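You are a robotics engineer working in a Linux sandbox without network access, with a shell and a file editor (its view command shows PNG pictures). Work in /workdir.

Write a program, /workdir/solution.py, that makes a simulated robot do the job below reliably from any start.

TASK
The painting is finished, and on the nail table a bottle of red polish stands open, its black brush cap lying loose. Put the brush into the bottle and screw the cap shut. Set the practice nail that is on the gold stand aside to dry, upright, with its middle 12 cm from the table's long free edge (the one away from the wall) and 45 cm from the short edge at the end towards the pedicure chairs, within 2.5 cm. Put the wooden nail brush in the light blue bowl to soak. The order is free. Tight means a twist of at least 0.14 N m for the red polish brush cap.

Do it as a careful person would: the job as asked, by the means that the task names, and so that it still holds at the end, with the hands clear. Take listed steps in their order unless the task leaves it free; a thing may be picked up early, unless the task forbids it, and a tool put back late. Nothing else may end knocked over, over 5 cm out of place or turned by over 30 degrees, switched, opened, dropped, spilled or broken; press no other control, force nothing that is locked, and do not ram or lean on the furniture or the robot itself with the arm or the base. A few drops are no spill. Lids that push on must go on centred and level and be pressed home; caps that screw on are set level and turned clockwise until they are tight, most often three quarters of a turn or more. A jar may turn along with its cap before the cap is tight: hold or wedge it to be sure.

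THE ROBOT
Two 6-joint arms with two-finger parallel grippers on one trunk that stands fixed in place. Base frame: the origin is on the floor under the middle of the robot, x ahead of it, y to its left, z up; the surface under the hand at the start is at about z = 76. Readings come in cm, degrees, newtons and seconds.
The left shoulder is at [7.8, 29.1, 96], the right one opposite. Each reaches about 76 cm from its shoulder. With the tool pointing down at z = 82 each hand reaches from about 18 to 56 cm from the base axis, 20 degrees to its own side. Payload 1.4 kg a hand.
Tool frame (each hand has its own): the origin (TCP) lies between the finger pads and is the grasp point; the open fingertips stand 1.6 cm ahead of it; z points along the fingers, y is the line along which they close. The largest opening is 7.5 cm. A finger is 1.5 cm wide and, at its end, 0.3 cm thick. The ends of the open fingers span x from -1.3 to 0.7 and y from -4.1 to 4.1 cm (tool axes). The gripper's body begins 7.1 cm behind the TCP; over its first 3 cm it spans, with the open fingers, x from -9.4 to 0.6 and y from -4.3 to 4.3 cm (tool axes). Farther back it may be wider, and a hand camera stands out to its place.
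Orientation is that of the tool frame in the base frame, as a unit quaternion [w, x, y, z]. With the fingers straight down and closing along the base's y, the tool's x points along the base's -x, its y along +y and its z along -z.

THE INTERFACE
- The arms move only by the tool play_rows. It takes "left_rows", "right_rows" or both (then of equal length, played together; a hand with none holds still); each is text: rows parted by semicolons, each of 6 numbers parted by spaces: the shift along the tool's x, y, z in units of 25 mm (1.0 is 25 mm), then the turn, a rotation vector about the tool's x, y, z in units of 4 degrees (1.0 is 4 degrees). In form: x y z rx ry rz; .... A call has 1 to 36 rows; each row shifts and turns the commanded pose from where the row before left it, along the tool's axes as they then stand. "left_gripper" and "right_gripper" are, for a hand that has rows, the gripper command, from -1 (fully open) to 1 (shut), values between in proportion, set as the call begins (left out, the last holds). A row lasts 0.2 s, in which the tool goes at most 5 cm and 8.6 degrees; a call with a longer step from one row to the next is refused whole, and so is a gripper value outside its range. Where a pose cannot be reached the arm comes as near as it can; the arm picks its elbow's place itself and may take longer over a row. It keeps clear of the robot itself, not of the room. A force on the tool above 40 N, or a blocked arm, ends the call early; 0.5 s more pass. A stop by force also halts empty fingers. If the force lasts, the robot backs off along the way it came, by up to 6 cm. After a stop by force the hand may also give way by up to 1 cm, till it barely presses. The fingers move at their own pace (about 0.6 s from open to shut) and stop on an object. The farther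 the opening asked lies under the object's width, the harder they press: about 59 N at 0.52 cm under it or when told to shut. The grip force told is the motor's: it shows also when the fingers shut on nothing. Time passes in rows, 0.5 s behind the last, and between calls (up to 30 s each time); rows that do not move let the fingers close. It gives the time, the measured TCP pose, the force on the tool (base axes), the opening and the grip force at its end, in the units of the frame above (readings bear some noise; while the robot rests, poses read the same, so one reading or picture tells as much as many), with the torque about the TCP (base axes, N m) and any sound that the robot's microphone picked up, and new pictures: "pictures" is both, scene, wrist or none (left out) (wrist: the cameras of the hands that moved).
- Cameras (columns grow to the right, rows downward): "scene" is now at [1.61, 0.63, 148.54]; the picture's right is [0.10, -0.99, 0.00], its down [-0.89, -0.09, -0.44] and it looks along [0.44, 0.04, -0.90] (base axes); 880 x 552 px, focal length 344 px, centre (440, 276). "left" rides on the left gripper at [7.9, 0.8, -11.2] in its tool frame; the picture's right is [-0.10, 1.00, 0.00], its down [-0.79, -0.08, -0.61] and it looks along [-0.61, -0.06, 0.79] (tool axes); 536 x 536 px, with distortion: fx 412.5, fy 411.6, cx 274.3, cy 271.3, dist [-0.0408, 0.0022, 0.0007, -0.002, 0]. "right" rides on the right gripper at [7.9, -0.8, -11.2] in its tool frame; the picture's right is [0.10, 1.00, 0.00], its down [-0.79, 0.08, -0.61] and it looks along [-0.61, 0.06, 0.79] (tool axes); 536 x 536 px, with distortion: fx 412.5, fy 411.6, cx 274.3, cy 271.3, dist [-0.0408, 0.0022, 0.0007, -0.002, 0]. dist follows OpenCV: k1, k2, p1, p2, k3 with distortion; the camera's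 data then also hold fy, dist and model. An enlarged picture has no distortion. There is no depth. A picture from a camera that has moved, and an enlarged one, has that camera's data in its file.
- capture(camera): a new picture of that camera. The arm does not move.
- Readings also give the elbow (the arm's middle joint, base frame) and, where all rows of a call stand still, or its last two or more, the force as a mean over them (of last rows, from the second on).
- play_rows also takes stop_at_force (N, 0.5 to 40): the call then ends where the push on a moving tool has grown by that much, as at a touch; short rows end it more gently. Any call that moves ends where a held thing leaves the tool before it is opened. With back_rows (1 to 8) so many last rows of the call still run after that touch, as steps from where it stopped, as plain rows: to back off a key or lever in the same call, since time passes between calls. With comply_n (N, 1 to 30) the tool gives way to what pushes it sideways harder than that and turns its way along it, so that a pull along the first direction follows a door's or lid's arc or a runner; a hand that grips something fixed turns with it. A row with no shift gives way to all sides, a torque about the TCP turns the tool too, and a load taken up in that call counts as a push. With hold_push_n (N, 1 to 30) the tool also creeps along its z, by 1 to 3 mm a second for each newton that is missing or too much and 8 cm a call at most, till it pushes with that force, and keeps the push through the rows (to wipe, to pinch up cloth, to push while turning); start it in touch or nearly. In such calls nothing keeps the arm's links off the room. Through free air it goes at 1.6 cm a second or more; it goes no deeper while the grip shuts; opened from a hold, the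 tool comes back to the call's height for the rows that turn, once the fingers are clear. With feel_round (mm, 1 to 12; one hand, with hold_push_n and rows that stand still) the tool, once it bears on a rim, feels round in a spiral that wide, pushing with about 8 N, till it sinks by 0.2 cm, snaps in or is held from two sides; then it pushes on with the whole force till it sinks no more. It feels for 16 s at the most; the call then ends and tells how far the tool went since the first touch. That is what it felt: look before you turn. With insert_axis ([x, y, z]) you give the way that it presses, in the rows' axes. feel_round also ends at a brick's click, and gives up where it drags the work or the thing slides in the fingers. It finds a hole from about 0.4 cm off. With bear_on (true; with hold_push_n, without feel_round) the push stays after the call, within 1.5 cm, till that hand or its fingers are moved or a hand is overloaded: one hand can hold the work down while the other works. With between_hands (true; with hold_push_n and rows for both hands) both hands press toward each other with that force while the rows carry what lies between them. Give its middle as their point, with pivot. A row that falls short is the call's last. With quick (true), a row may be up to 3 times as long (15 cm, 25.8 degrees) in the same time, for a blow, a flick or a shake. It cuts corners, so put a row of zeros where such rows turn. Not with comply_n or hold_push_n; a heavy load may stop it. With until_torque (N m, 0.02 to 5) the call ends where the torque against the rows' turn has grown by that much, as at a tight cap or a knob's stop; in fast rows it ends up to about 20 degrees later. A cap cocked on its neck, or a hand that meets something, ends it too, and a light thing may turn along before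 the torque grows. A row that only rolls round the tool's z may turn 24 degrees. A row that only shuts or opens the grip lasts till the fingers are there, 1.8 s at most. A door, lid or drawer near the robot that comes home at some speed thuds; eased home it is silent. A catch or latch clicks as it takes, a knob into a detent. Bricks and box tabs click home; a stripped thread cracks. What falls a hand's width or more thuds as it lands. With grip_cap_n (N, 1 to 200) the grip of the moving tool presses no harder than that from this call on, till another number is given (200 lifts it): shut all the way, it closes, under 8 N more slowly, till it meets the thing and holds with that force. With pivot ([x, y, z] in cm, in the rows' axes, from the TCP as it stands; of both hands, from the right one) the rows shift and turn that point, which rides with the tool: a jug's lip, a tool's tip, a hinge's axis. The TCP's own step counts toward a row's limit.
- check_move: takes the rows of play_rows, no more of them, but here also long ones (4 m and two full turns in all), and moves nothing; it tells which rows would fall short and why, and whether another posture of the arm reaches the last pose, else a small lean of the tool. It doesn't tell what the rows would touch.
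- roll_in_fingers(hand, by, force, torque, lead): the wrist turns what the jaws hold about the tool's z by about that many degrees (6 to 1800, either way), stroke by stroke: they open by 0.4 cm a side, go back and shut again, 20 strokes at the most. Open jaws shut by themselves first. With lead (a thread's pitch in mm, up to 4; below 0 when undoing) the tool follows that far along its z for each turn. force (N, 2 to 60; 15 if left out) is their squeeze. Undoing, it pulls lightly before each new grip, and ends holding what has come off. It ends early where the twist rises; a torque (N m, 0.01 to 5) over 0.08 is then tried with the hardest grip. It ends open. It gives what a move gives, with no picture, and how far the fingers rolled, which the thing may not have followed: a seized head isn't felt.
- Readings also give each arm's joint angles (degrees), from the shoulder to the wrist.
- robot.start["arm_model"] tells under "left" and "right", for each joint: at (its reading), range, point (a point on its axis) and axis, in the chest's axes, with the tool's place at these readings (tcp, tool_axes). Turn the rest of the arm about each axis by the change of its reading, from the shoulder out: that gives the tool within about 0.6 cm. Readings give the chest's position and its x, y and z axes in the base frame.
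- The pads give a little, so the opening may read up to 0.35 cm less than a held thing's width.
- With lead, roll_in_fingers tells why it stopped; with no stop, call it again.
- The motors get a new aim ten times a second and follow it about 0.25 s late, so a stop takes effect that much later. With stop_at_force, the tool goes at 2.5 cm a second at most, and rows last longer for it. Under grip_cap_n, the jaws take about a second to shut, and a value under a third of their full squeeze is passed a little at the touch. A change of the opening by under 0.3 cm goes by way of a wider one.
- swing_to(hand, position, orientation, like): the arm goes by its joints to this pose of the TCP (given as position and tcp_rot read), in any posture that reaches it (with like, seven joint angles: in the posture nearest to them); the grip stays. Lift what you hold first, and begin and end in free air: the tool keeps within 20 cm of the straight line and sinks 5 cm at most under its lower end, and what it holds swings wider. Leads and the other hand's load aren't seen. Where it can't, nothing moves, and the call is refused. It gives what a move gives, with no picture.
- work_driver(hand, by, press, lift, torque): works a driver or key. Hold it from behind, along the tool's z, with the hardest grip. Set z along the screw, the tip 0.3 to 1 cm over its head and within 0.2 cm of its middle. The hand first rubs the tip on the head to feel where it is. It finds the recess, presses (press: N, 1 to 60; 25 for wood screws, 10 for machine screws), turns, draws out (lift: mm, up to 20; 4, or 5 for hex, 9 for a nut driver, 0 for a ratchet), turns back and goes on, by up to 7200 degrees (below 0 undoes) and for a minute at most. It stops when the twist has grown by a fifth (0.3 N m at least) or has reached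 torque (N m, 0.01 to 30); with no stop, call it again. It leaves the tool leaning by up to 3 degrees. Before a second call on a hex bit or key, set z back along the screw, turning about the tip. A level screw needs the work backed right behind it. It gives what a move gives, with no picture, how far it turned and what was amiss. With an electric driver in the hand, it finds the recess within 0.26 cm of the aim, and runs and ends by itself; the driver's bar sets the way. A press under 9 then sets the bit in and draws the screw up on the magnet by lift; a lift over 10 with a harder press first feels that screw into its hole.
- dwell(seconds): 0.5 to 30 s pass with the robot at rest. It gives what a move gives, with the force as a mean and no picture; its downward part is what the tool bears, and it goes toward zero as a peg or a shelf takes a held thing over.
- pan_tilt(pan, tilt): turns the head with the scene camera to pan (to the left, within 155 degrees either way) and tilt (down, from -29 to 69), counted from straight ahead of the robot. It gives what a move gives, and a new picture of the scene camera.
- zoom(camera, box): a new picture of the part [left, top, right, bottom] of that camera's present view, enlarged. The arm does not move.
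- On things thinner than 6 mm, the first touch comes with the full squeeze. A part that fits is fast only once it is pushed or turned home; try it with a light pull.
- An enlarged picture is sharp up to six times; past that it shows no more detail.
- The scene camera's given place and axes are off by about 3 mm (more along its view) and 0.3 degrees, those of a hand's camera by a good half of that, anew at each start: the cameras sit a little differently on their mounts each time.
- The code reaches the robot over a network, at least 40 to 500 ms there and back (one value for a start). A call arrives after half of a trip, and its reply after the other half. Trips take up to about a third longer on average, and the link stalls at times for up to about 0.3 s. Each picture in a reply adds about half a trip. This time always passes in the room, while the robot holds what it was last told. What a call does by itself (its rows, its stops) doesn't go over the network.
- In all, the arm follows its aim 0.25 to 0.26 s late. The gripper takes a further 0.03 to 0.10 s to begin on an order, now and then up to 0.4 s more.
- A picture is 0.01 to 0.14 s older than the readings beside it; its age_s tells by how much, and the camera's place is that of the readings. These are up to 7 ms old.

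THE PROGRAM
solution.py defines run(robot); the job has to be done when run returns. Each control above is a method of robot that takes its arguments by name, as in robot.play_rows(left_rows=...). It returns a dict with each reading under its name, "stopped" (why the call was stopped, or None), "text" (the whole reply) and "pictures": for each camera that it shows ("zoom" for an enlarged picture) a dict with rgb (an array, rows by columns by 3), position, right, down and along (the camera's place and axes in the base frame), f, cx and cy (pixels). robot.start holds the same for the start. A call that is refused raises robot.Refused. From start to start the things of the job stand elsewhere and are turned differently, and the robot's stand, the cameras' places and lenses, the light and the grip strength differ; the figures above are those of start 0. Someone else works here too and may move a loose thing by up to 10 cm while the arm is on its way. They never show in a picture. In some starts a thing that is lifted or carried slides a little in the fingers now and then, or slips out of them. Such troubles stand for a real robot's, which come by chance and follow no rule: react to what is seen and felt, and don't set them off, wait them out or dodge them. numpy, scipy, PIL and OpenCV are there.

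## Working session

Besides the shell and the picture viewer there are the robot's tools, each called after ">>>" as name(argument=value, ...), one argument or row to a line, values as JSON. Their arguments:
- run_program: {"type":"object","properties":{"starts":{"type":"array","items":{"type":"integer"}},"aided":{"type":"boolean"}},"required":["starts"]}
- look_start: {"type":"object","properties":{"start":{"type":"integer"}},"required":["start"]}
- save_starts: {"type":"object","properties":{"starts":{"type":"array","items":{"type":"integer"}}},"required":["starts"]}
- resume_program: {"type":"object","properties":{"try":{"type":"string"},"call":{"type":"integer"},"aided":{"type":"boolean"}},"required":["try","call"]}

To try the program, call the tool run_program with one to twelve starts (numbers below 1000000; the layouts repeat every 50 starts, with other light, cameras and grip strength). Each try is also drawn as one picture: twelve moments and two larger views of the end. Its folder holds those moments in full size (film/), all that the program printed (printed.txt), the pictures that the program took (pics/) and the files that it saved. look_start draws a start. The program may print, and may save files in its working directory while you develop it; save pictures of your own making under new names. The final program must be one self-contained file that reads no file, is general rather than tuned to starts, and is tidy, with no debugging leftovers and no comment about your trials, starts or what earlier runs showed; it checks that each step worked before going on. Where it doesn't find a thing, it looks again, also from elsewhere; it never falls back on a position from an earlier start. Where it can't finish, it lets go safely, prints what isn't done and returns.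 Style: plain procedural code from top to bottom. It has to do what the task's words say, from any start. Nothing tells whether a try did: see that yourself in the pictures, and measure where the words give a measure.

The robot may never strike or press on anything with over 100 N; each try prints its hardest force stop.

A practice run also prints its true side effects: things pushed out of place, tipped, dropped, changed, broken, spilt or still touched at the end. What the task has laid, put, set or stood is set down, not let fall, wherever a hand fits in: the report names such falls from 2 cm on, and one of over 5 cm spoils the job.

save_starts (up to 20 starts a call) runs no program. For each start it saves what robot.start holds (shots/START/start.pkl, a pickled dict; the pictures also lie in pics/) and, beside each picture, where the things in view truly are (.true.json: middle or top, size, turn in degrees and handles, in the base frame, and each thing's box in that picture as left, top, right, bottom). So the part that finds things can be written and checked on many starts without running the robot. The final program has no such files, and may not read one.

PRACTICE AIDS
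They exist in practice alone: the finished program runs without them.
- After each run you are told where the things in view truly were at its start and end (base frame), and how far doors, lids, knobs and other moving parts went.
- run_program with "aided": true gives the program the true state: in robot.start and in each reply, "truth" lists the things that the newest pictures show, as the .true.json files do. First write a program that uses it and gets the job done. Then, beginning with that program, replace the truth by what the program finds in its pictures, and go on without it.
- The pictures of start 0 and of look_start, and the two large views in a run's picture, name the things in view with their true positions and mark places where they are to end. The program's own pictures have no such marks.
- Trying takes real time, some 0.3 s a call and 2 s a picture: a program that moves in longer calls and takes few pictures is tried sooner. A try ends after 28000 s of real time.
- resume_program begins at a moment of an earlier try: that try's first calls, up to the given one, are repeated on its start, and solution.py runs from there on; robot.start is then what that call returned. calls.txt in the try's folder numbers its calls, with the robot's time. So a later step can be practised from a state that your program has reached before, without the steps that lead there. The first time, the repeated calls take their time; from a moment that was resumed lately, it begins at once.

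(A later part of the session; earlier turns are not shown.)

```bash
cd /workdir; cat src/g_work.py
```

```text
# ---------------------------------------------------------------- taking and setting down

LOW = 2.0  # a load is carried at this height where nothing is in its way
EMPTY = 0.6  # fingers that shut farther than this hold nothing


def pick_up(world, hand, name, source, grasp):
    hold, pose = HOLDS[name], source @ grasp
    travel(world, hand, pose, HIGH)
    set_fingers(world, hand, hold["opening"])
    watch(world, hand)
    move(world, hand, raised(pose, 4.5))
    shift = find_again(world, watch(world, hand), name)
    pose, source = shifted(pose, shift), shifted(source, shift)
    settle(world, hand, raised(pose, 4), 0.4)
    settle(world, hand, raised(pose, 1.2), 0.25)
    beyond = 0.55 if name == "stand" else TOUCH  # its foot is so flat that the fingertips have to meet the table
    if np.linalg.norm(move(world, hand, raised(pose, -beyond), 0.5, touching=True)) > beyond + 0.7:
        raise RuntimeError("the fingers do not get down round the " + name)
    del world["things"][name]
    width = set_fingers(world, hand, 0, hold["squeeze"])
    note(" grip", name, width, origin(true_pose(world, hand)) - origin(pose), world["reply"][hand + "_contact_force"])  # DEBUG
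    if not hold["widths"][0] < width < hold["widths"][1]:
        set_fingers(world, hand, hold["opening"])
        raise RuntimeError("the fingers have not got hold of the " + name)
    world[hand]["load"] = {"name": name, "pose": np.linalg.inv(grasp), "source": source, "sliding": False, "tries": 0}


def check_load(world, hand):
    name = world[hand]["load"]["name"]
    if opening(world, hand) < EMPTY:
        raise RuntimeError("the %s has slipped out of the fingers" % name)


def tool_for(world, hand, target):
    """The pose of the tool that gives its load the target pose."""
    return target @ np.linalg.inv(world[hand]["load"]["pose"])


def release(world, hand):
    name = world[hand]["load"]["name"]
    set_fingers(world, hand, min(HOLDS[name]["opening"], LEAVING))
    world[hand]["load"] = None
    move(world, hand, raised(true_pose(world, hand), 5), 1.0)


def set_down(world, hand, target, floor=LOW, beyond=TOUCH):
    pose = tool_for(world, hand, target)
    travel(world, hand, pose, floor)
    check_load(world, hand)
    watch(world, hand)
    settle(world, hand, raised(pose, 1.5), 0.3)
    for height in np.linspace(0.9, -beyond, 3):
        if move(world, hand, raised(pose, height), 0.4, touching=True)[2] > 0.8:
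            break  # a load that has slid down in the fingers arrives early
    note(" down", origin(true_pose(world, hand)) - origin(raised(pose, -beyond)), height)  # DEBUG
    release(world, hand)


def ease_aside(world, name, hand, source, grasp, step):
    """Slide a thing a little way along the table; only the open bottle may be moved more than once."""
    pick_up(world, hand, name, source, grasp)
    world[hand]["load"]["sliding"] = True
    world["eased"] |= {name} - {"bottle"}
    goal = shifted(true_pose(world, hand), step - TOUCH * UP)
    miss = move(world, hand, goal, 0.3, touching=True)
    move(world, hand, shifted(goal, -miss * [1, 1, 0]), 0.3, touching=True)
    note(" eased", name, miss, origin(true_pose(world, hand)) - origin(goal), truth_of(world, hand, name if name in NM else "bottle"))  # DEBUG
    release(world, hand)


def carry(world, name, targets, into=None):
    """Take a thing a stage on its way; gives hand and target if it is now held for the last one."""
    room = plan_room(world, name)
    if room:
        ease_aside(world, *room)
        return None, None
    hand, source, grasp, target, final = plan_carry(world, name, targets, into)
    pick_up(world, hand, name, source, grasp)
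    if final:
        return hand, target
    set_down(world, hand, target)
    return None, None


def put_away(world, hand):
    """Set a hand's load down on a place that is seen to be free, or back where it came from."""
    load = world[hand]["load"]
    name, before, clutter = load["name"], world["things"], world["clutter"]
    travel(world, hand, true_pose(world, hand), LOW)
    world["things"] = {}
    view = look_over(world)
    world["things"].pop(name, None)
    draw_map(world, [view])
    here = origin(true_pose(world, hand))
    spots = free_spots(world, free_space(world), here, here, 6, 40)[0]
    world["things"], world["clutter"] = {**before, **world["things"]}, clutter
    space = free_space(world)
    stops = np.concatenate([[load["source"]], *[spun(resting_pose(name, *spot[:2]), TURNS) for spot in spots]])
    costs = pose_costs(world, hand, tool_for(world, hand, stops), LEAVING, space)
    costs[0] = 0 if clearance(space, placed(skin_points(name), stops[0])) > 0.3 and costs[0] < 20 else 50
    set_down(world, hand, stops[(costs + 0.1 * distance(origin(stops), here)).argmin()])


def let_go(world):
    """After a setback, free both hands of what they still hold.

    What has slipped from a low hand is on the table already, even if the fingers have caught it again."""
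    if world["holder"]:
        part_hands(world)
    for hand in SIDE:
        load = world[hand]["load"]
        if load:
            slipped = "left the tool" in (world["reply"]["stopped"] or "")
            take_reply(world, hand, world["robot"].dwell(seconds=1))
            height = origin(true_pose(world, hand) @ load["pose"])[2] - origin(load["source"])[2]
            opened = opening(world, hand) > HOLDS[load["name"]]["widths"][1]
            load["tries"] += 1
            if opening(world, hand) < EMPTY and not load["sliding"]:
                world[hand]["load"] = None
            elif opened or load["sliding"] or (slipped and height < LOW + 1.5) or load["tries"] > 3:
                release(world, hand)
            else:
                put_away(world, hand)


# ---------------------------------------------------------------- putting the cap on

CAP_RIM = NECK_TOP - CAP_SEAT  # this far over its seat the cap meets the neck's rim
TIP_RIM = CAP_RIM + STEM_LENGTH  # and this far over it the brush's tip does
PUSH = 0.9  # how far the tool is sent beyond the seat to try it


def close_look(world, hand, point, times):
    """An enlarged picture of a point from a hand's camera."""
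    wide = hand_look(world, hand)
    read, error = read_pose(world, hand), pose_error(world, hand, read_joints(world, hand))
    return tinted(world, hand, displaced(enlarge(world, hand, wide, point, times), read, error))


def measure_cap(world, hand):
    """Find how the cap lies in the fingers."""
    tool, held = true_pose(world, hand), world[hand]["load"]["pose"]
    picture = close_look(world, hand, origin(tool @ held), 1.8)
    tool = true_pose(world, hand)

    def pose_of(numbers):
        return tool @ nudged(np.eye(4), numbers) @ held

    numbers, _ = fit_outline([picture], PARTS["cap"], pose_of, np.zeros(6), [0.5, 0.3, 0.5, 2, 8, 2],
                             (1.0, 0.6, 0.3, 0.2, 0.12, 0.08, 0.06))
    note(" in hand", numbers, _[0], "tilt", np.degrees(np.arccos(pose_of(numbers)[2, 2])), truth_of(world, hand, "cap"))  # DEBUG
    keep("cap%d" % world["reply"]["time_s"], (picture, tool, held, truth_of(world, hand, "cap")))  # DEBUG
    world[hand]["load"]["pose"] = nudged(np.eye(4), numbers) @ held


def sight_bottle(world, hand, foot):
    """The middle of the bottle's foot, corrected by a hand's side view of it, and whether it was seen there."""
    picture = close_look(world, hand, foot + 1.5 * UP, 2.8)
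    found, shares = fit_outline([picture], [("reddish", POLISH_BODY)], lambda point: pose_at(point, np.eye(3)), foot,
                                [0.3, 0.3, 0.3], (0.8, 0.5, 0.3, 0.2, 0.12, 0.08))
    note(" sight", found - foot, shares[0], origin(true_pose(world, hand)) - found)  # DEBUG
    keep("sight%d" % world["reply"]["time_s"], (picture, true_pose(world, hand), world[hand]["load"], foot, truth_of(world, hand, "cap", "bottle")))  # DEBUG
    seen = shares[0, 0] > 0.25 and np.linalg.norm(found - foot) < 1.2
    return foot + seen * (found - foot) * [1, 1, 0.6], seen  # the glass blurs the polish's top and bottom


def dab(world, hand, pose, rim, depth, slack, most):
    """Dab the cap down here and there round its seat until it sinks by depth past the height of rim.

    Gives the place where it did, or None. The camera tells sideways places better than near and far."""
    offsets = grid_points([-0.75, -0.75], (61, 61), 40).reshape(-1, 3) * [1, 1, 0]
    sideways = offsets @ pose[:3, 1]
    chance = np.exp(-(offsets ** 2).sum(1) / (2 * (0.12 + slack) ** 2) - sideways ** 2 / (2 * 0.15 ** 2))
    bias, felt = np.zeros(3), rim

    def go(offset, height):
        move(world, hand, shifted(pose, offset - bias + height * UP), 0.2, touching=True)
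        return origin(true_pose(world, hand)) - origin(pose)

    for count in range(most):
        offset = offsets[ndimage.gaussian_filter(chance.reshape(61, 61), 25 * slack).argmax()]
        go(offset, felt + 0.8)
        above = go(offset, felt + 0.3)
        bias[2] += np.clip(above[2] - felt - 0.3, -0.15, 0.15)
        below = go(offset, felt - 0.35)
        if below[2] < felt - 0.1 or count == 0:
            below = go(offset, felt - 0.8)
        if 0.28 < felt - below[2] < depth:
            below = go(offset, felt - depth - 0.6)
        note("  dab", count, offset[:2], above, below, miss_of(world, hand, pose), level=1 if below[2] < felt - 0.28 or count == 0 else 2)  # DEBUG
        if below[2] < felt - depth:
            return below * [1, 1, 0]
        if below[2] > rim + 0.6:
            break
        met = (above + below) / 2
        felt, bias = (felt + below[2]) / 2, bias + 0.5 * (met - offset) * [1, 1, 0]
        chance *= 1 - 0.8 * np.exp(-(distance(offsets, met) / slack) ** 4)
    return None


def seating(world, hand, foot, axes):
    """The pose of the tool at which its cap, with these axes, sits on the bottle."""
    return tool_for(world, hand, pose_at(foot + CAP_SEAT * UP, axes))


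def line_up(world, hand, foot, axes):
    """Bring the cap before the bottle, sight both, and lift the brush over the neck; gives the bottle's foot."""
    pose = seating(world, hand, foot, axes)
    outlooks = shifted(pose, (TIP_RIM - 1) * UP - np.outer([5, 3.5, 2.5], heading(bearing(pose[:3, 2]))))
    free = np.isfinite(pose_costs(world, hand, outlooks, 2.2, free_space(world)))
    outlook = outlooks[free.argmax()] if free.any() else raised(pose, TIP_RIM + 1)
    travel(world, hand, outlook, LOW)
    check_load(world, hand)
    watch(world, hand)
    move(world, hand, outlook)
    measure_cap(world, hand)
    foot = sight_bottle(world, hand, foot)[0]
    travel(world, hand, raised(seating(world, hand, foot, axes), TIP_RIM + 1.2), NECK_TOP + 1.2)
    check_places(world, scene_look(world))
    return foot


def lower_cap(world, hand, foot, axes):
    """Feel the brush into the neck, then the cap onto it; tells whether it sits there and bears a push."""
    offset = dab(world, hand, seating(world, hand, foot, axes), TIP_RIM, 0.7, 0.2, 12)
    if offset is None:
        return False
    for most in (5, 10, 30):
        miss = move(world, hand, shifted(seating(world, hand, foot, axes), offset / 2 + 1.4 * UP), 0.25, touching=True)
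        note(" entered", miss)  # DEBUG
        foot, seen = sight_bottle(world, hand, foot)
        seat = seating(world, hand, foot, axes)
        if not seen or miss[2] > 0.85 or distance(origin(seat), origin(true_pose(world, hand))) > 0.8:
            return False
        sunk = dab(world, hand, seat, CAP_RIM, 0.28, 0.1, most)
        if sunk is not None:
            miss = move(world, hand, shifted(seat, sunk - PUSH * UP), 0.2, touching=True)
            note(" pushed", miss, miss_of(world, hand, seat))  # DEBUG
            move(world, hand, raised(true_pose(world, hand), -TOUCH), 0.2, touching=True)
            return miss[2] > PUSH / 2
    return False


def bottle_hangs_on(world, hand):
    """Whether the hand's camera sees the bottle's polish right under the lifted cap."""
    picture = tinted(world, hand, hand_look(world, hand))
    body = placed(POLISH_BODY - CAP_SEAT * UP, true_pose(world, hand) @ world[hand]["load"]["pose"])
    note(" hangs on", (paint(picture, "reddish")[silhouette(picture, [body])] > 0).mean())  # DEBUG
    return (paint(picture, "reddish")[silhouette(picture, [body])] > 0).mean() > 0.3


def put_cap_on(world, hand, seat):
    """Set the held cap on the bottle. If in doubt, lift it: one that has caught the thread takes the bottle along."""
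    travel(world, hand, true_pose(world, hand), LOW)
    check_load(world, hand)
    measure_cap(world, hand)
    axes = seat[:3, :3]
    foot = line_up(world, hand, origin(seat) - CAP_SEAT * UP, axes)
    height = true_pose(world, hand)[2, 3]
    if not lower_cap(world, hand, foot, axes):
        pose = true_pose(world, hand)
        move(world, hand, raised(pose, height - pose[2, 3]), 0.5, touching=True)
        if not bottle_hangs_on(world, hand):
            raise RuntimeError("the cap does not go down on the bottle")
        move(world, hand, raised(seating(world, hand, foot, axes), -TOUCH), 0.4, touching=True)
    world.update(seated=True, turned=0, tight=False)
    release(world, hand)


# ---------------------------------------------------------------- screwing it shut

YAWS = np.arange(0.0, 360, 10)
THREAD, EARLY = 360, 240  # degrees from seated to shut: the usual, and too few
FIRM = 0.55  # N m: well over the twist that counts as tight, as the joints' friction blurs the reading


def tip_grip(foot, yaws, lean, height, back=0.0):
    """The pose with the fingertips round the bottle's axis at this height, or drawn back from there."""
    axes = tool_axes(yaws, lean)
    return pose_at(foot + height * UP - (0.8 + back) * axes[..., 2], axes)


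def holding(foot, yaws):
    return tip_grip(foot, yaws, -41, 2.3)


def turning(foot, yaws, back=0.0):
    """With the same yaw, the turning hand comes from the side opposite the holding one."""
    return tip_grip(foot, yaws, 65, 6.6, back)


def plan_screwing(world):
    """The best place for the bottle, the hand that holds it, that hand's yaw, and a stroke's first and last."""
    space = free_space(world, "capped bottle")
    here = np.r_[world["things"]["capped bottle"][:2], TABLE_Z]
    feet = np.vstack([here, free_spots(world, space, here, here, 4.5, 150)[0]])[:, None]
    trouble = 5.0 * (distance(feet, here) > 0) + 0.05 * distance(feet, here)
    plans = []
    for holder, turner in OTHER.items():
        hold = pose_costs(world, holder, holding(feet, YAWS), HOLDS["capped bottle"]["opening"], space)
        twist = np.maximum(*[pose_costs(world, turner, turning(feet, YAWS, back), 3.6, space) for back in (0, 5)])
        for first, last in ((3, -3), (3, -1), (2, -2), (1, -3)):
            steps = np.arange(first, last - 1, -1)
            costs = trouble + hold + np.max([np.roll(twist, -step, 1) for step in steps], 0) + 12 / (first - last)
            spot, yaw = np.unravel_index(costs.argmin(), costs.shape)
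            plans.append((costs.min(), feet[spot, 0], holder, *(YAWS[yaw] + [0, 10 * first, 10 * last])))
    cost, *plan = min(plans, key=lambda found: found[0])
    note("screwing", cost, *plan)  # DEBUG
    if np.isinf(cost):
        raise RuntimeError("there is no place where both hands get at the bottle")
    return plan


def twist_between(world, holder):
    """The twist that the hands bear against each other."""
    return (world["reply"][OTHER[holder] + "_ft_torque"][2] - world["reply"][holder + "_ft_torque"][2]) / 2


def leave_cap(world, hand):
    """Take the strain off the joints, then open the fingers."""
    if opening(world, hand) < 3:
        play(world, hand, [read_joints(world, hand) + world[hand]["sag"]] * 2)
        set_fingers(world, hand, 3.6)


def stroke(world, foot, first, last):
    """Grip the cap anew and turn it from one yaw to the other; tells whether the twist rose on the way."""
    holder, turner = world["holder"], OTHER[world["holder"]]
    leave_cap(world, turner)
    settle(world, turner, turning(foot, first), 0.2)
    if not 1.4 < set_fingers(world, turner, 0) < 2.5:
        raise RuntimeError("the fingers have not got hold of the cap")
    slack = max(twist_between(world, holder), 0)
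    step = np.sign(last - first) * (10 if world["turned"] + first - last < THREAD - 30 else 2.5)
    state(world, turner, "grip %.2f" % slack, turning(foot, first)); world["tw"] = [slack]; world.setdefault("rel0", world["rel"][0])  # DEBUG
    for yaw in np.arange(first, last, step):
        poses = turning(foot - TOUCH * UP, yaw + step * np.arange(1, 4) / 3)
        drive(world, turner, joints_for(world, turner, poses)[0], touching=True)
        world["turned"] -= step
        world["tw"].append(twist_between(world, holder)); world["tw"][-1] > FIRM and state(world, turner, "tw %.2f" % world["tw"][-1], turning(foot, yaw))  # DEBUG
        if twist_between(world, holder) - slack > FIRM:
            note(" firm", world["turned"], np.array(world["tw"]), world["rel0"], world["rel"][0])  # DEBUG
            return True
    note(" stroke", world["turned"], np.array(world["tw"]), level=2)  # DEBUG
    return False


def held_foot(world):
    holder = world["holder"]
    return np.r_[origin(true_pose(world, holder) @ world[holder]["load"]["pose"])[:2], TABLE_Z]


def part_hands(world):
    """Take the turning hand off the cap, then the holding one off the bottle."""
    holder, turner = world["holder"], OTHER[world["holder"]]
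    if distance(origin(true_pose(world, turner)), held_foot(world)) < 3.5:
        leave_cap(world, turner)
        pose = true_pose(world, turner)
        move(world, turner, shifted(pose, -5 * pose[:3, 2]), 1.0)
    set_fingers(world, holder, HOLDS["capped bottle"]["opening"])
    world["holder"] = None
    release(world, holder)


def screw_cap(world, foot, holder, yaw, first, last):
    """Hold the bottle on the table with one hand, and turn the cap with the other until it is tight."""
    turner = OTHER[holder]
    pick_up(world, holder, "capped bottle", pose_at(foot, np.eye(3)), holding(np.zeros(3), yaw))
    world["holder"] = holder
    ready = turning(held_foot(world), first, 5)
    travel(world, turner, ready, HIGH)
    set_fingers(world, turner, 3.6)
    watch(world, turner)
    settle(world, turner, ready, 0.4)
    mismatch = sight_bottle(world, turner, held_foot(world))[0] - held_foot(world)
    for least in (EARLY, 0):
        while not stroke(world, held_foot(world) + mismatch, first, last):
            if world["turned"] > 3 * THREAD:
                world["turned"] = 0
                raise RuntimeError("the cap does not get tight")
        if world["turned"] >= least:
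            break
        while world["turned"] > -30:  # it binds early, as a cocked cap does: back it off and start the thread anew
            stroke(world, held_foot(world) + mismatch, last, first)
        world["turned"] = 0
    print("The cap is tight after %d degrees, at %.2f N m." % (world["turned"], twist_between(world, holder)))
    world["tight"] = True
    part_hands(world)


def polish_shut(world):
    return world["tight"] and "capped bottle" in world["things"] and world["home"] is None


def shift_bottle(world, place):
    hand, target = carry(world, "capped bottle", spun(resting_pose("bottle", *place[:2]), TURNS))
    if hand:
        set_down(world, hand, target)
    return hand is not None


def shut_polish(world):
    """Do the next stage: cap on, bottle to where both hands get at it, cap tight, bottle back."""
    place = world["things"].get("capped bottle")
    if place is None:
        need(world, "bottle", "cap")
        seats = spun(raised(resting_pose("bottle", *world["things"]["bottle"]), CAP_SEAT), TURNS)
        hand, seat = carry(world, "cap", seats, "bottle")
        if hand:
            put_cap_on(world, hand, seat)
    elif world["tight"]:
        if shift_bottle(world, world["home"]):
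            world["home"] = None
    else:
        foot, *grips = plan_screwing(world)
        if distance(foot, place) == 0:
            screw_cap(world, foot, *grips)
        else:
            if world["home"] is None:
                world["home"] = place
            shift_bottle(world, foot)


# ---------------------------------------------------------------- the nail brush and the practice nail

def need(world, *names):
    for name in names:
        if name not in world["things"]:
            raise RuntimeError("the %s is not found" % name)


def brush_soaks(world):
    things = world["things"]
    return {"brush", "bowl"} <= things.keys() and distance(things["brush"], things["bowl"]) < 5


def soak_brush(world):
    need(world, "brush", "bowl")
    hand, target = carry(world, "brush", spun(raised(resting_pose("bowl", *world["things"]["bowl"]), 1.7), TURNS))
    if hand:
        set_down(world, hand, target, 7.5, 0.4)


def nail_dries(world):
    return "stand" in world["things"] and distance(world["things"]["stand"], drying_place(world)) < 1


def dry_nail(world):
    need(world, "stand")
    place, bottle = drying_place(world), world["things"].get("capped bottle")
    if bottle is not None and distance(bottle, place) < 4.5:
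        for spot in free_spots(world, free_space(world), bottle, bottle, 6, 1)[0]:
            shift_bottle(world, spot)
        return
    hand, target = carry(world, "stand", spun(resting_pose("stand", *place), TURNS))
    if hand:
        set_down(world, hand, target)
```

```bash
cd /workdir; cat src/z_run.py src/dbg.py dev/e_capon.py dev/mk.sh dev/final.sh dev/sm.sh; grep -n "read_joints\|read_pose\|pose_error\|take_reply" src/*.py | grep -v "^src/b_hand\|^src/g_work"
```

```text
# ---------------------------------------------------------------- the whole job

MOST_STAGES, MOST_SETBACKS = 45, 9  # in all, and in one job
JOBS = {
    "screwing the red polish shut": (polish_shut, shut_polish),
    "putting the nail brush in the bowl": (brush_soaks, soak_brush),
    "setting the practice nail aside": (nail_dries, dry_nail),
}


def new_world(robot):
    world = {"robot": robot, "reply": robot.start, "spots": np.zeros((0, 5)), "tints": {}, "table": None,
             "things": {}, "last seen": {}, "clutter": np.zeros(MAP_SHAPE), "eased": set(), "doubted": [],
             "holder": None, "seated": False, "turned": 0, "tight": False, "home": None}
    for hand in SIDE:
        joints = read_joints(world, hand)
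        count = error_basis(hand, joints).shape[1]
        world[hand] = {"aim": joints, "drag": np.zeros(6), "sag": np.zeros(6), "stick": JOINT_STICK,
                       "faults": np.zeros(count), "doubt": np.eye(count), "load": None, "stopped": False,
                       "mishaps": []}
    return world


def run(robot):
    world = new_world(robot)
    setbacks = dict.fromkeys([*JOBS, "looking round"], 0)
    undone = list(JOBS)
    for stage in itertools.count():
        job = "looking round"
        if setbacks[job] > MOST_SETBACKS:
            break
        try:
            let_go(world)
            if world["table"] is None:
                find_table(world)
            survey(world)
            for hand in SIDE:
                if not world[hand]["faults"].any():
                    look_from_hand(world, hand)
            save_world(world)  # DEBUG
            undone = [name for name, (done, _) in JOBS.items() if not done(world)]
            job = min(undone, key=lambda name: setbacks[name] // 2, default=None)
            if job is None or setbacks[job] > MOST_SETBACKS or stage >= MOST_STAGES:
                break
            JOBS[job][1](world)
        except (RuntimeError, ValueError, robot.Refused) as setback:
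            note("SETBACK", world["reply"]["time_s"], setback)  # DEBUG
            print("Setback in %s: %s." % (job, setback))
            setbacks[job] += 1
            for hand in SIDE:
                world[hand]["mishaps"].append(true_pose(world, hand))
    note("END", truth_of(world, "scene", "bottle", "cap"))  # DEBUG
    print("Not done: %s." % "; ".join(undone) if undone else "All three jobs are done.")
import pickle, time
LEVEL = 1
def _f(a):
    if isinstance(a, np.ndarray): return np.array2string(a, precision=2, suppress_small=True, max_line_width=300, separator=' ').replace('  ', ' ').replace('  ', ' ').replace('[ ', '[').replace(' ]', ']')
    if isinstance(a, (float, np.floating)): return '%.2f' % a
    return str(a)
def note(*a, level=1):
    with open('log.txt' if level <= LEVEL else 'more.txt', 'a') as f: f.write(' '.join(_f(x) for x in a) + '\n')
    if level <= LEVEL: note(*a, level=9)
def _slim(o):
    if isinstance(o, dict): return {k: _slim(v) for k, v in o.items() if k != 'robot' and not (isinstance(v, np.ndarray) and v.dtype == np.float32 and v.ndim == 2)}
    if isinstance(o, tuple): return tuple(_slim(v) for v in o)
    if isinstance(o, np.ndarray) and o.dtype == np.float32: return o.astype(np.float16)
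    return o
def keep(name, obj):
    pickle.dump(_slim(obj), open(name + '.pkl', 'wb'))
def trace(world, hand, touching, path):
    with open('trace.txt', 'a') as f: f.write(' '.join('%.3f' % v for v in [SIDE[hand], touching, bool(world[hand].get('load')), abs(path[-1] - path[0]).max(), *read_joints(world, hand), *world[hand]['aim'], *world[hand]['drag']]) + '\n')
def save_world(world):
    keep('world%03d' % world['reply']['time_s'], world)
NM={'bottle':'red polish','cap':'red polish brush cap','stand':'practice nail on the gold stand','brush':'nail brush','bowl':'soak bowl'}
def truth_of(world, hand, *names):
    if 'truth' not in world['robot'].start: return None
    t = {x['name']: x for x in world['robot'].capture(camera=hand).get('truth', [])}
    return [(*t[NM[n]]['centre'], t[NM[n]]['yaw'], t[NM[n]]['tilt']) if NM[n] in t else None for n in names]
def state(world, h, tag, start):
    r = world['reply']; p = true_pose(world, h); o = truth_of(world, h, 'bottle', 'cap')
    rel = wrap(o[1][3] - o[0][3]) if o and None not in o else None
    tilt = np.degrees((p[:3, :3] @ start[:3, :3].T)[:2, 2])
    note(' ', tag, origin(p) - origin(start), tilt.round(1), np.array(r[h + '_contact_force']), r[h + '_ft_torque'][2], 'w', r[h + '_grip_width'], o and o[0], o and o[1] and o[1][2], 'rel', rel, level=2); world['rel'] = (rel, o and o[0], o and o[1] and o[1][2])


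def miss_of(world, hand, pose):
    o = truth_of(world, hand, 'cap', 'bottle')
    if not o or None in o: return o
    d = np.array(o[0][:3]) - o[1][:3]
    return 'true depth %.2f side %.2f z %.1f tilts %s %s at %s %s' % (d @ heading(bearing(pose[:3, 2])), d[:2] @ pose[:2, 1], o[0][2], o[0][4], o[1][4], *o[1][:2])


def plan_screwing(world):
    note("END", truth_of(world, "scene", "bottle", "cap"))
    raise SystemExit
_run = run
def run(robot):
    global MOST_SETBACKS
    MOST_SETBACKS = 1
    for k in list(JOBS)[1:]: del JOBS[k]
    try: _run(robot)
    except SystemExit: print('cap on')
#!/bin/bash
# mk.sh [experiment.py] : all sources + debug helpers (+ an experiment's run)
cd /workdir; cat src/a_head.py src/dbg.py $(ls src/[b-z]_*.py) "$@" > solution.py; python3 -m py_compile solution.py
#!/bin/bash
cd /workdir; cat src/a_head.py $(ls src/[b-z]_*.py) | grep -v '# DEBUG' > solution.py; python3 -m py_compile solution.py
awk 'length > 120 {print FILENAME": "FNR": "length}' solution.py
#!/bin/bash
cd /workdir; for d in runs/$1*; do echo "== ${d#runs/} dabs $(grep -c '  dab' $d/more.txt) sights $(grep -c ' sight' $d/more.txt) stages $(grep -c '^survey' $d/more.txt) free twist max $(grep '^ stroke' $d/more.txt | awk '$2<325' | sed 's/.*\[//; s/\]//' | tr ' ' '\n' | sort -g | tail -1)"; grep -E "SETBACK|firm|room|${2:-XXX}" $d/log.txt | cut -c1-150; done
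src/dbg.py:18:    with open('trace.txt', 'a') as f: f.write(' '.join('%.3f' % v for v in [SIDE[hand], touching, bool(world[hand].get('load')), abs(path[-1] - path[0]).max(), *read_joints(world, hand), *world[hand]['aim'], *world[hand]['drag']]) + '\n')
src/e_plan.py:178:    joints = np.linspace(read_joints(world, hand), joints_for(world, hand, goal)[0], 33)
src/e_plan.py:179:    direct = nudged(forward(hand, joints)[0], pose_error(world, hand, joints))
src/f_survey.py:11:    points = [forward(hand, read_joints(world, hand))[1] for hand in SIDE]
src/z_run.py:16:        joints = read_joints(world, hand)
```

```bash
cd /workdir; cat src/e_plan.py src/f_survey.py
```

```text
# ---------------------------------------------------------------- choosing grasps and ways

TURNS = np.arange(0.0, 360, 15)
# How each thing is taken: the point that the fingers aim at, their opening, the bounds of its width,
# the squeeze in newtons, and in how many of the turns it is the same to them.
HOLDS = {
    "cap": dict(point=[0, 0, 1.1], opening=3.8, widths=(1.6, 2.5), squeeze=50, alike=1),
    "stand": dict(point=[0, 0, 1.0], opening=5.2, widths=(3.1, 4.1), squeeze=20, alike=len(TURNS)),
    "brush": dict(point=[0, 0, 2.3], opening=7.0, widths=(2.8, 5.2), squeeze=25, alike=2),
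    "bowl": dict(point=[0, 6.5, 5.4], opening=3.8, widths=(0.15, 2.2), squeeze=10, alike=len(TURNS)),
    **dict.fromkeys(BOTTLES, dict(point=[0, 0, 2.0], opening=4.9, widths=(2.9, 3.8), squeeze=45, alike=len(TURNS))),
}
# Yaws, rolls and distances from the middle, where the fingers have a choice of them.
SKEWS = {"cap": ([0, 180, -22, 22, 158, 202], [0, -12, 12], [0]),
         "brush": ([0, -15, 15, -30, 30], [0, -12, 12, -24, 24], [0, 2.5, 4.2]),
         "bowl": ([0, 180], [0], [0])}
EASE = 3.7  # what is in the way is slid aside by no more than this
LEAVING = 5.4  # the fingers open no wider than this to let go
TOUCH = 0.2  # how far the tool is sent beyond what it is to touch
CAP_LEAN = -33  # with this lean the cap can be brought upright without the camera meeting the table


def grasps_of(name):
    """Poses of the tool in a thing's own frame, and the yaw, lean, roll and distance from the middle of each."""
    hold, rest = HOLDS[name], resting_pose(name, 0, 0)
    leans = [CAP_LEAN] * (name == "cap") + [-15, 0, 15, 28, 38, 45, 51]
    yaws, rolls, offsets = SKEWS.get(name, [[0]] * 3)
    kinds = np.array(list(itertools.product(yaws, leans, rolls, offsets)), float)
    poses = pose_at(placed(hold["point"] - kinds[:, 3:] * [1, 0, 0], rest), tool_axes(*kinds.T[:3]))
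    points = hand_points("left", hold["opening"])
    sunk = np.maximum(TABLE_Z - placed(points, poses)[..., 2].min(1), 0)
    poses = shifted(poses, (sunk / poses[:, 2, 2])[:, None] * poses[:, :3, 2])
    if name == "brush":  # a skewed hand has to come down with a finger on either side of it
        x, y, z = np.moveaxis(placed(points, poses), -1, 0)
        beside = (abs(x) < 5) & (z < TABLE_Z + 3.4)
        across = np.sign(points[:, 1])
        left, right = [np.where(beside & (across == side), side * y, 4).min(1) for side in (1, -1)]
        fits = left + right > 4.7
        poses, kinds = shifted(poses, np.outer(right - left, [0, 0.5, 0]))[fits], kinds[fits]
    return np.linalg.inv(rest) @ poses, kinds


def pose_costs(world, hand, poses, width, space):
    """How awkward each pose of the tool is: by the joints' play, the room round it and any setback there."""
    flat = poses.reshape(-1, 4, 4)
    costs = np.full(len(flat), np.inf)
    hopeful = np.flatnonzero(inverse(hand, flat)[1] > -8)
    points = hand_points(hand, width)
    for first in range(0, len(hopeful), 1000):
        some = hopeful[first:first + 1000]
        spare = joints_for(world, hand, flat[some])[1]
        clear = clearance(space, hand_cloud(hand, flat[some], points))
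        costs[some] = np.where((spare > 3) & (clear > 0.4), 25 / spare.clip(3, 30) + 3 / clear.clip(0.4, 4), np.inf)
    for mishap in world[hand]["mishaps"]:
        alike = abs(flat - mishap)[:, :3, :3].max((1, 2)) < 0.15
        costs += 3 * (alike & (distance(origin(flat), origin(mishap)) < 2.5))
    return costs.reshape(poses.shape[:-2])


def drying_place(world):
    return world["table"]["corner"] + world["table"]["axes"] @ [12, 45]


def free_spots(world, space, start, end, room=7.5, most=20):
    """Bare places on the table with room round them, those with the least detour first."""
    ground = grid_points(MAP_CORNER, MAP_SHAPE, 1 / CELL)
    clear = np.min([space[0], CELL * ndimage.distance_transform_edt(world["bare"]) + 1,
                    table_margin(world, ground) - 1.5, distance(ground, drying_place(world))], 0)
    step = int(room / 0.75)
    spots = ground[::step, ::step][clear[::step, ::step] > room]
    detours = distance(spots, start) + distance(spots, end)
    order = np.argsort(detours)[:most]
    return spots[order], detours[order]


def grip_costs(world, name, place, space):
    """How awkward a thing at this place is to grip: by hand, turn of the thing that changes nothing, and grasp."""
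    hold = HOLDS[name]
    sources = spun(resting_pose(name, *place), TURNS[::len(TURNS) // hold["alike"]])
    poses = sources[:, None] @ grasps_of(name)[0]
    return sources, np.array([pose_costs(world, hand, poses, hold["opening"], space) for hand in SIDE])


def plan_room(world, name):
    """If a bottle or the bowl hems a thing in: that neighbour, and hand, source, grasp and step to ease it aside."""
    things, place = world["things"], world["things"][name]
    neighbours = [other for other in sorted(things.keys() & (BOTTLES | {"bowl"}) - world["eased"] - {name})
                  if distance(things[other], place) < 14]
    best, plan = min(grip_costs(world, name, place, free_space(world, name))[1].min(), 60) - 6, None
    if best < 4 or grip_costs(world, name, place, free_space(world, name, *neighbours))[1].min() > best:
        return None
    for other in neighbours:
        start = things[other]
        sources, take = grip_costs(world, other, start, free_space(world, other))
        space = free_space(world, other, "brush" if other == "bowl" and brush_soaks(world) else None)
        for step in EASE * heading(TURNS[::2]):
            skins = placed(skin_points(other), shifted(sources[0], np.outer([0, 0.5, 1], step)))
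            before, midway, after = clearance(space, skins)
            if after < 1 or midway < min(before, 1) or table_margin(world, start + step) < 5:
                continue
            way = np.max([take, *[grip_costs(world, other, start + part * step, space)[1] for part in (0.5, 1)]], 0)
            eased = {**world, "things": {**things, other: start + step}}
            closeness = distance(start, place) / distance(start + step, place)  # counts if this alone frees no grasp
            cost = way.min() + min(grip_costs(eased, name, place, free_space(eased, name))[1].min(), 60 * closeness)
            if cost < best:
                side, source, grasp = np.unravel_index(way.argmin(), way.shape)
                best, plan = cost, (other, list(SIDE)[side], sources[source], grasps_of(other)[0][grasp], step)
                note(" room", other, step, way.min(), cost)  # DEBUG
    return plan


def plan_carry(world, name, targets, into=None):
    """The hand, its pose at the grasp, where the thing is to go, and whether that is one of the targets.

    Otherwise it is a stop from which the other hand or another grasp gets it there more easily."""
    grasps, kinds = grasps_of(name)
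    hold, space = HOLDS[name], free_space(world, name)
    width = min(hold["opening"], LEAVING)

    def costs(poses, chosen, room=space):
        """By hand, pose of the thing and grasp."""
        table = np.full((2, *poses.shape[:-2], len(grasps)), np.inf)
        for row, hand, some in zip(table, SIDE, np.broadcast_to(chosen, (2, len(grasps)))):
            row[..., some] = pose_costs(world, hand, poses[..., None, :, :] @ grasps[some], width, room)
        return table

    dislike = (wrap(2 * kinds[:, 0]) / 30) ** 2 + ((kinds[:, 1:] / [50, 10, 2]) ** 2).sum(1)
    turns = TURNS.reshape(hold["alike"], -1).T
    sources, take = grip_costs(world, name, world["things"][name], space)
    take = take + dislike
    taken = np.isfinite(take.min(1)) & (take.min(1).argsort(1).argsort(1) < 12)
    last = (kinds == [180, CAP_LEAN, 0, 0]).all(1) if name == "cap" else (taken | (dislike < 1)) & (kinds[:, 3] == 0)
    put = costs(targets, last, free_space(world, name, into))
    if np.isinf(put.min()):
        raise RuntimeError("neither hand can bring the %s to its place" % name)
    direct = take.min(1) + put.min(1)
    spots, detours = free_spots(world, space, origin(sources[0]), origin(targets[0]))
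    if direct.min() > 9 and len(spots):
        stops = np.array([spun(resting_pose(name, *spot[:2]), alike) for spot in spots for alike in turns])
        rest = costs(stops, taken | last)
        onward = (rest.min(2) + dislike + put.min(1)[:, None]).min((0, 2)).clip(0, 50)
        total = take.min(1)[:, None] + rest.min(2) + (onward + 0.03 * detours.repeat(len(turns)))[:, None]
        note("plan", name, direct.min(), total.min(), take.min((1, 2)), put.min((1, 2)))  # DEBUG
        if total.min() < direct.min():
            side, stop, grasp = np.unravel_index(total.argmin(), total.shape)
            source, target = sources[take[side, :, grasp].argmin()], stops[stop, rest[side, stop, :, grasp].argmin()]
            note(" relay", list(SIDE)[side], kinds[grasp], origin(target), onward[stop])  # DEBUG
            return list(SIDE)[side], source, grasps[grasp], target, False
    if np.isinf(direct.min()):
        raise RuntimeError("neither hand can get at the " + name)
    side, grasp = np.unravel_index(direct.argmin(), direct.shape)
    source, target = sources[take[side, :, grasp].argmin()], targets[put[side, :, grasp].argmin()]
    note(" direct", name, list(SIDE)[side], kinds[grasp], direct.min())  # DEBUG
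    return list(SIDE)[side], source, grasps[grasp], target, True


def lifted_way(hand, way, points, space, tops, floor):
    """The way raised until the points clear everything and keep above floor, and what it costs.

    Tops tells how high the things reach with each further quarter of a cm as a margin."""
    cloud = hand_cloud(hand, way, points)
    under, cells = cloud[..., 2].min(1), cell_of(cloud)
    lift = np.maximum(TABLE_Z + floor - under, 0)
    gone = np.r_[0, np.cumsum(distance(cloud[1:], cloud[:-1]).max(1))]
    first, last = clearance(space, (cloud + lift[:, None, None] * UP)[[0, -1]])
    margin = np.minimum(first + 0.12 * gone, last + 0.12 * (gone[-1] - gone)) - 0.3
    top = tops[np.clip(4 * margin, 0, len(tops) - 1).astype(int)[:, None], cells[..., 0], cells[..., 1]]
    height = ndimage.maximum_filter1d(under + np.maximum(lift, (top - cloud[..., 2]).max(1)), 3)
    height = np.minimum(np.maximum.accumulate(height), np.maximum.accumulate(height[::-1])[::-1])
    return raised(way, height - under), height.max() + height.mean() + 0.08 * gone[-1]


def travel(world, hand, goal, floor):
    """Rise, and cross to above the goal, with the hand and its load at least floor over the table.

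    A load stays over the table, and is taken round what stands between rather than high over it."""
    start, load = true_pose(world, hand), world[hand]["load"]
    joints = np.linspace(read_joints(world, hand), joints_for(world, hand, goal)[0], 33)
    direct = nudged(forward(hand, joints)[0], pose_error(world, hand, joints))
    direct[:, 2, 3] = np.linspace(start[2, 3], goal[2, 3], 33)
    points, swerves = hand_points(hand, opening(world, hand)), np.zeros((1, 3))
    if load:
        points = np.vstack([points, placed(skin_points(load["name"]), load["pose"])])
        if distance(origin(start), origin(goal)) > 6:
            swerves = np.vstack([swerves, 6 * heading(TURNS[::4]), 13 * heading(TURNS[1::3])])
    space = free_space(world)
    tops = TABLE_Z + CELL * np.array([(space < margin / 4).sum(0) for margin in range(8)])
    early = np.interp(np.arange(33), [0, 8, 24], [0, 1, 0])[:, None]
    ways = []
    for first, second in itertools.product(swerves, swerves):
        bent = shifted(direct, early * first + early[::-1] * second)
        way, cost = lifted_way(hand, bent, points, space, tops, floor)
        if load:
            cost += 5 * (max(4 - inverse(hand, way)[1].min(), 0) + max(5 - table_margin(world, origin(way)).min(), 0))
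        ways.append((cost, way))
    way = min(ways, key=lambda found: found[0])[1]
    note("  travel", hand, floor, placed(points, way)[..., 2].min(1).max() - TABLE_Z, level=1 if len(ways) > 1 else 2)  # DEBUG
    joints = joints_for(world, hand, way)[0]
    lengths = np.linalg.norm(np.diff(origin(way), axis=0), axis=1)
    rows = np.maximum(lengths / (2 if load else 3.5), abs(np.diff(joints, axis=0)).max(1) / 7)
    clock = np.r_[0, np.cumsum(rows + 1e-6)]
    ticks = np.linspace(0, clock[-1], int(clock[-1]) + 2)
    rise = joints_for(world, hand, line(start, way[0], 1.5 if load else 2.5))[0]
    drive(world, hand, np.vstack([rise, np.transpose([np.interp(ticks, clock, angles) for angles in joints.T])]))
    if world[hand]["stopped"]:
        restate_aim(world, hand)


# ---------------------------------------------------------------- looking round

HIGH = 12.0  # an empty hand crosses the table at this height
FOUND = 0.5  # the least fit at which a thing counts as seen
HAND_EYE = np.array([[7.9, 0, -11.2]])  # about where a hand's camera sits in the tool frame


def arm_solids(world):
    """Boxes round the upper arms and forearms."""
    cube = box_points(*[(-4.5, 4.5)] * 3, 9)
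    points = [forward(hand, read_joints(world, hand))[1] for hand in SIDE]
    return [np.vstack([arm[link] + cube, arm[link + 1] + cube]) for arm in points for link in (1, 2)]


def hold_out(world, hand, azimuth, reach, height, lean=5, yaw=0):
    """Bring the hand to a place in free air, told from its shoulder."""
    pose = pose_at(shoulder(hand) * [1, 1, 0] + reach * heading(azimuth) + (TABLE_Z + height) * UP,
                   tool_axes(azimuth + yaw, lean))
    if np.linalg.norm(origin(pose) - origin(true_pose(world, hand))) > 4:
        travel(world, hand, pose, HIGH + 2)


def park(world):
    """Turn both arms out to the sides, along the table's edge."""
    facing = 0 if world["table"] is None else bearing(world["table"]["axes"][:, 0])
    for hand, side in SIDE.items():
        hold_out(world, hand, np.clip(facing + 90 * side, -135, 135), 29, 26, 20)


def turn_head(world, pan):
    reply = world["robot"].pan_tilt(pan=float(pan), tilt=55)
    return tinted(world, "scene", reply["pictures"]["scene"])


def scene_look(world):
    return tinted(world, "scene", world["robot"].capture(camera="scene")["pictures"]["scene"])


def work_area(world):
    """Points of the table within about an arm's length."""
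    ground = grid_points(MAP_CORNER, MAP_SHAPE, 1 / CELL)[::4, ::4]
    near = np.minimum(*[distance(ground, shoulder(hand)) for hand in SIDE]) < 76
    return ground[near & (np.hypot(ground[..., 0], ground[..., 1]) < 82) & (table_margin(world, ground) > 0)]


def find_table(world):
    """Measure the table, and leave the head turned to where the work is."""
    facing = 0.0
    for _ in range(2):
        park(world)
        world["table"] = fit_table([turn_head(world, facing + pan) for pan in (0, -45, 45)])
        if world["table"] is None:
            raise RuntimeError("the table is not seen")
        facing = bearing(world["table"]["axes"][:, 0])
        if abs(facing) < 15:
            break
    turn_head(world, bearing(work_area(world).mean(0)))


def scene_tiles(world, view):
    """Enlarged pictures that together cover the work area."""
    size = np.array(view["rgb"].shape[1::-1])
    tile = size * min(view["f"] / 1100, 1)
    area = work_area(world)
    pixels = project(view, area[abs((area - area.mean(0))[:, :2] @ world["table"]["axes"][:, 1]) < 50])
    low, high = pixels.min(0).clip(0, size - tile), (pixels.max(0) - tile).clip(0, size - tile)
    lefts, tops = [np.linspace(a, b, int(np.ceil(abs(b - a) / (0.85 * c))) + 1) for a, b, c in zip(low, high, tile)]
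    for left in lefts:
        for top in tops:
            box = [int(left), int(top), int(left + tile[0]), int(top + tile[1])]
            yield tinted(world, "scene", world["robot"].zoom(camera="scene", box=box)["pictures"]["zoom"])


def note_things(world, pictures, view=None):
    """Add what these pictures show of the things not yet found; the scene view serves for a closer look."""
    things = world["things"]
    for name in PARTS:
        if name in things or (name == "capped bottle" and (not world["seated"] or {"bottle", "cap"} <= things.keys())) \
                or (name in ("bottle", "cap") and "capped bottle" in things):
            continue
        place, fits = find_thing(world, pictures, name)
        if max(fits) > FOUND / 2 and view is not None and name in ("bottle", "capped bottle", "cap"):
            close = enlarge(world, "scene", view, [*place[:2], TABLE_Z + 3], 6)
            place, fits = fit_resting(tinted(world, "scene", close), name, place)
        if min(fits) > FOUND:
            things[name] = place
        world.setdefault("fits", {})[name] = np.array(fits)  # DEBUG
    if "capped bottle" in things:
        things.pop("bottle", None)
        things.pop("cap", None)


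def look_over(world):
    """Search the work area with the scene camera for things, and for spots to steer the hands by."""
    view = scene_look(world)
    tiles = list(scene_tiles(world, view))
    for spot in np.vstack([find_spots(tile, 130) for tile in tiles]):
        if not (distance(world["spots"], spot) < 0.4).any():
            world["spots"] = np.vstack([world["spots"], spot])
    note_things(world, tiles, view)
    return view


def look_from_hand(world, hand):
    """Pictures of the work area from several poses of a hand, which also teach the arm's faults."""
    side = SIDE[hand]
    middle = bearing(work_area(world).mean(0) - shoulder(hand))
    pictures = []
    for swing, reach, lean, yaw in ((15, 28, 5, 0), (0, 34, -10, -70), (-10, 44, 30, 0), (15, 38, 0, 60)):
        hold_out(world, hand, middle + side * swing, reach, 17, lean, side * yaw)
        pictures.append(tinted(world, hand, hand_look(world, hand)))
    park(world)
    return pictures


def missing(world):
    found = world["things"].keys()
    return {"stand", "brush", "bowl", *([] if "capped bottle" in found else ["bottle", "cap"])} - found


def search_round(world, middle, radius):
    """Look with the hands' cameras at all of the table round a place, or until a missing thing shows."""
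    space, wanted = free_space(world), missing(world)
    points = grid_points(middle[:2] - radius, (11, 11), 5 / radius).reshape(-1, 3)
    points = points[distance(points, middle) < radius]
    axes = tool_axes(TURNS[::2].repeat(3), 0, [0, -25, 25] * 12)
    poses = pose_at(points[::3, None] + (HIGH + 6) * UP, axes).reshape(-1, 4, 4)
    costs = np.array([pose_costs(world, hand, poses, opening(world, hand), space) for hand in SIDE])
    eyes = placed(HAND_EYE, poses)
    lines = (points - eyes) @ poses[:, :3, :3]
    shown = (abs(lines[..., :2] / lines[..., 2:] + [0.33, 0]) < [0.13, 0.35]).all(-1)  # ahead of the fingertips
    shown &= clearance(space, np.linspace(points, eyes, 25, axis=-2)) > 0.5
    worth = (1 + 20 * (distance(points, middle) < 0.5)) * (table_margin(world, points) > 1)
    while wanted and missing(world) == wanted:
        gains = shown @ worth - costs / 4
        side, best = np.unravel_index(gains.argmax(), gains.shape)
        if gains.max() < 0:
            return
        hand = list(SIDE)[side]
        travel(world, hand, poses[best], HIGH + 2)
        note(" search", hand, origin(poses[best]), bearing(-poses[best, :3, 0]), gains.max(), (worth > 0).sum())  # DEBUG
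        note_things(world, [tinted(world, hand, hand_look(world, hand))])
        park(world)
        worth = worth * ~shown[best]


def draw_map(world, views):
    world["clutter"] = clutter_heights(world, views)
    ground = grid_points(MAP_CORNER, MAP_SHAPE, 1 / CELL)
    bare = np.any([sample(paint(view, "table"), project(view, ground)) > 0 for view in views], 0)
    world["bare"] = ndimage.binary_closing(ndimage.binary_opening(bare), iterations=6)


def survey(world):
    """Find the things anew, with the arms to the sides and then ahead.

    For what is still missing, the hands look round where it last was, behind the bowl, and all over."""
    park(world)
    things = world["things"] = {}
    views = [look_over(world)]
    if missing(world):
        for hand in SIDE:
            hold_out(world, hand, 0, 44, 30, 30)
        views.append(look_over(world))
        park(world)
    for name, place in world["last seen"].items():
        if name in missing(world):
            search_round(world, place, 12)
    if missing(world) and "bowl" in things:
        search_round(world, things["bowl"] + 9 * heading(bearing(things["bowl"])), 6)
    for hand in SIDE:
        if missing(world):
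            note_things(world, look_from_hand(world, hand))
    world["last seen"].update(things)
    draw_map(world, views)
    note("survey", *[x for n, p in world["things"].items() for x in ("|", n, p[:2].round(1), world["fits"][n]) if n not in world.get("was", {}) or distance(p, world["was"][n]) > 0.4], "missing", [n for n in world.get("was", {}) if n not in world["things"]]); world["was"] = dict(world["things"])  # DEBUG


def check_places(world, picture):
    """Object if the picture shows bare table where a thing should stand, unless that has proved a false alarm."""
    bare = (paint(picture, "table") > 0) & ~silhouette(picture, arm_solids(world))
    for name, place in world["things"].items():
        points = placed(PARTS[name][0][1], resting_pose(name, *place))
        depth = (points.mean(0) - picture["position"]) @ picture["along"]
        patch = cv2.distanceTransform((bare & silhouette(picture, [points])).astype(np.uint8), cv2.DIST_L2, 3).max()
        note("   bare", name, patch * depth / picture["f"], level=1 if patch * depth / picture["f"] > 0.35 else 3)  # DEBUG
        if patch * depth / picture["f"] > 0.65 and all(distance(place, old) > 0.6 for old in world["doubted"]):
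            world["doubted"].append(place)
            raise RuntimeError("the %s is no longer where it was" % name)


def watch(world, hand):
    """Check the scene, and give the picture of the hand's camera."""
    check_places(world, scene_look(world))
    return tinted(world, hand, hand_look(world, hand))


def find_again(world, picture, name):
    """How far a hand's picture shows a thing from where it is thought to be."""
    place, fits = fit_resting(picture, name, world["things"][name])
    shift = (place - world["things"][name]) * [1, 1, 0]
    note("  again", name, place - world["things"][name], np.array(fits))  # DEBUG
    if min(fits) < FOUND / 2 or np.linalg.norm(shift) > 1.5:
        raise RuntimeError("the %s is not where it was seen" % name)
    return shift
```

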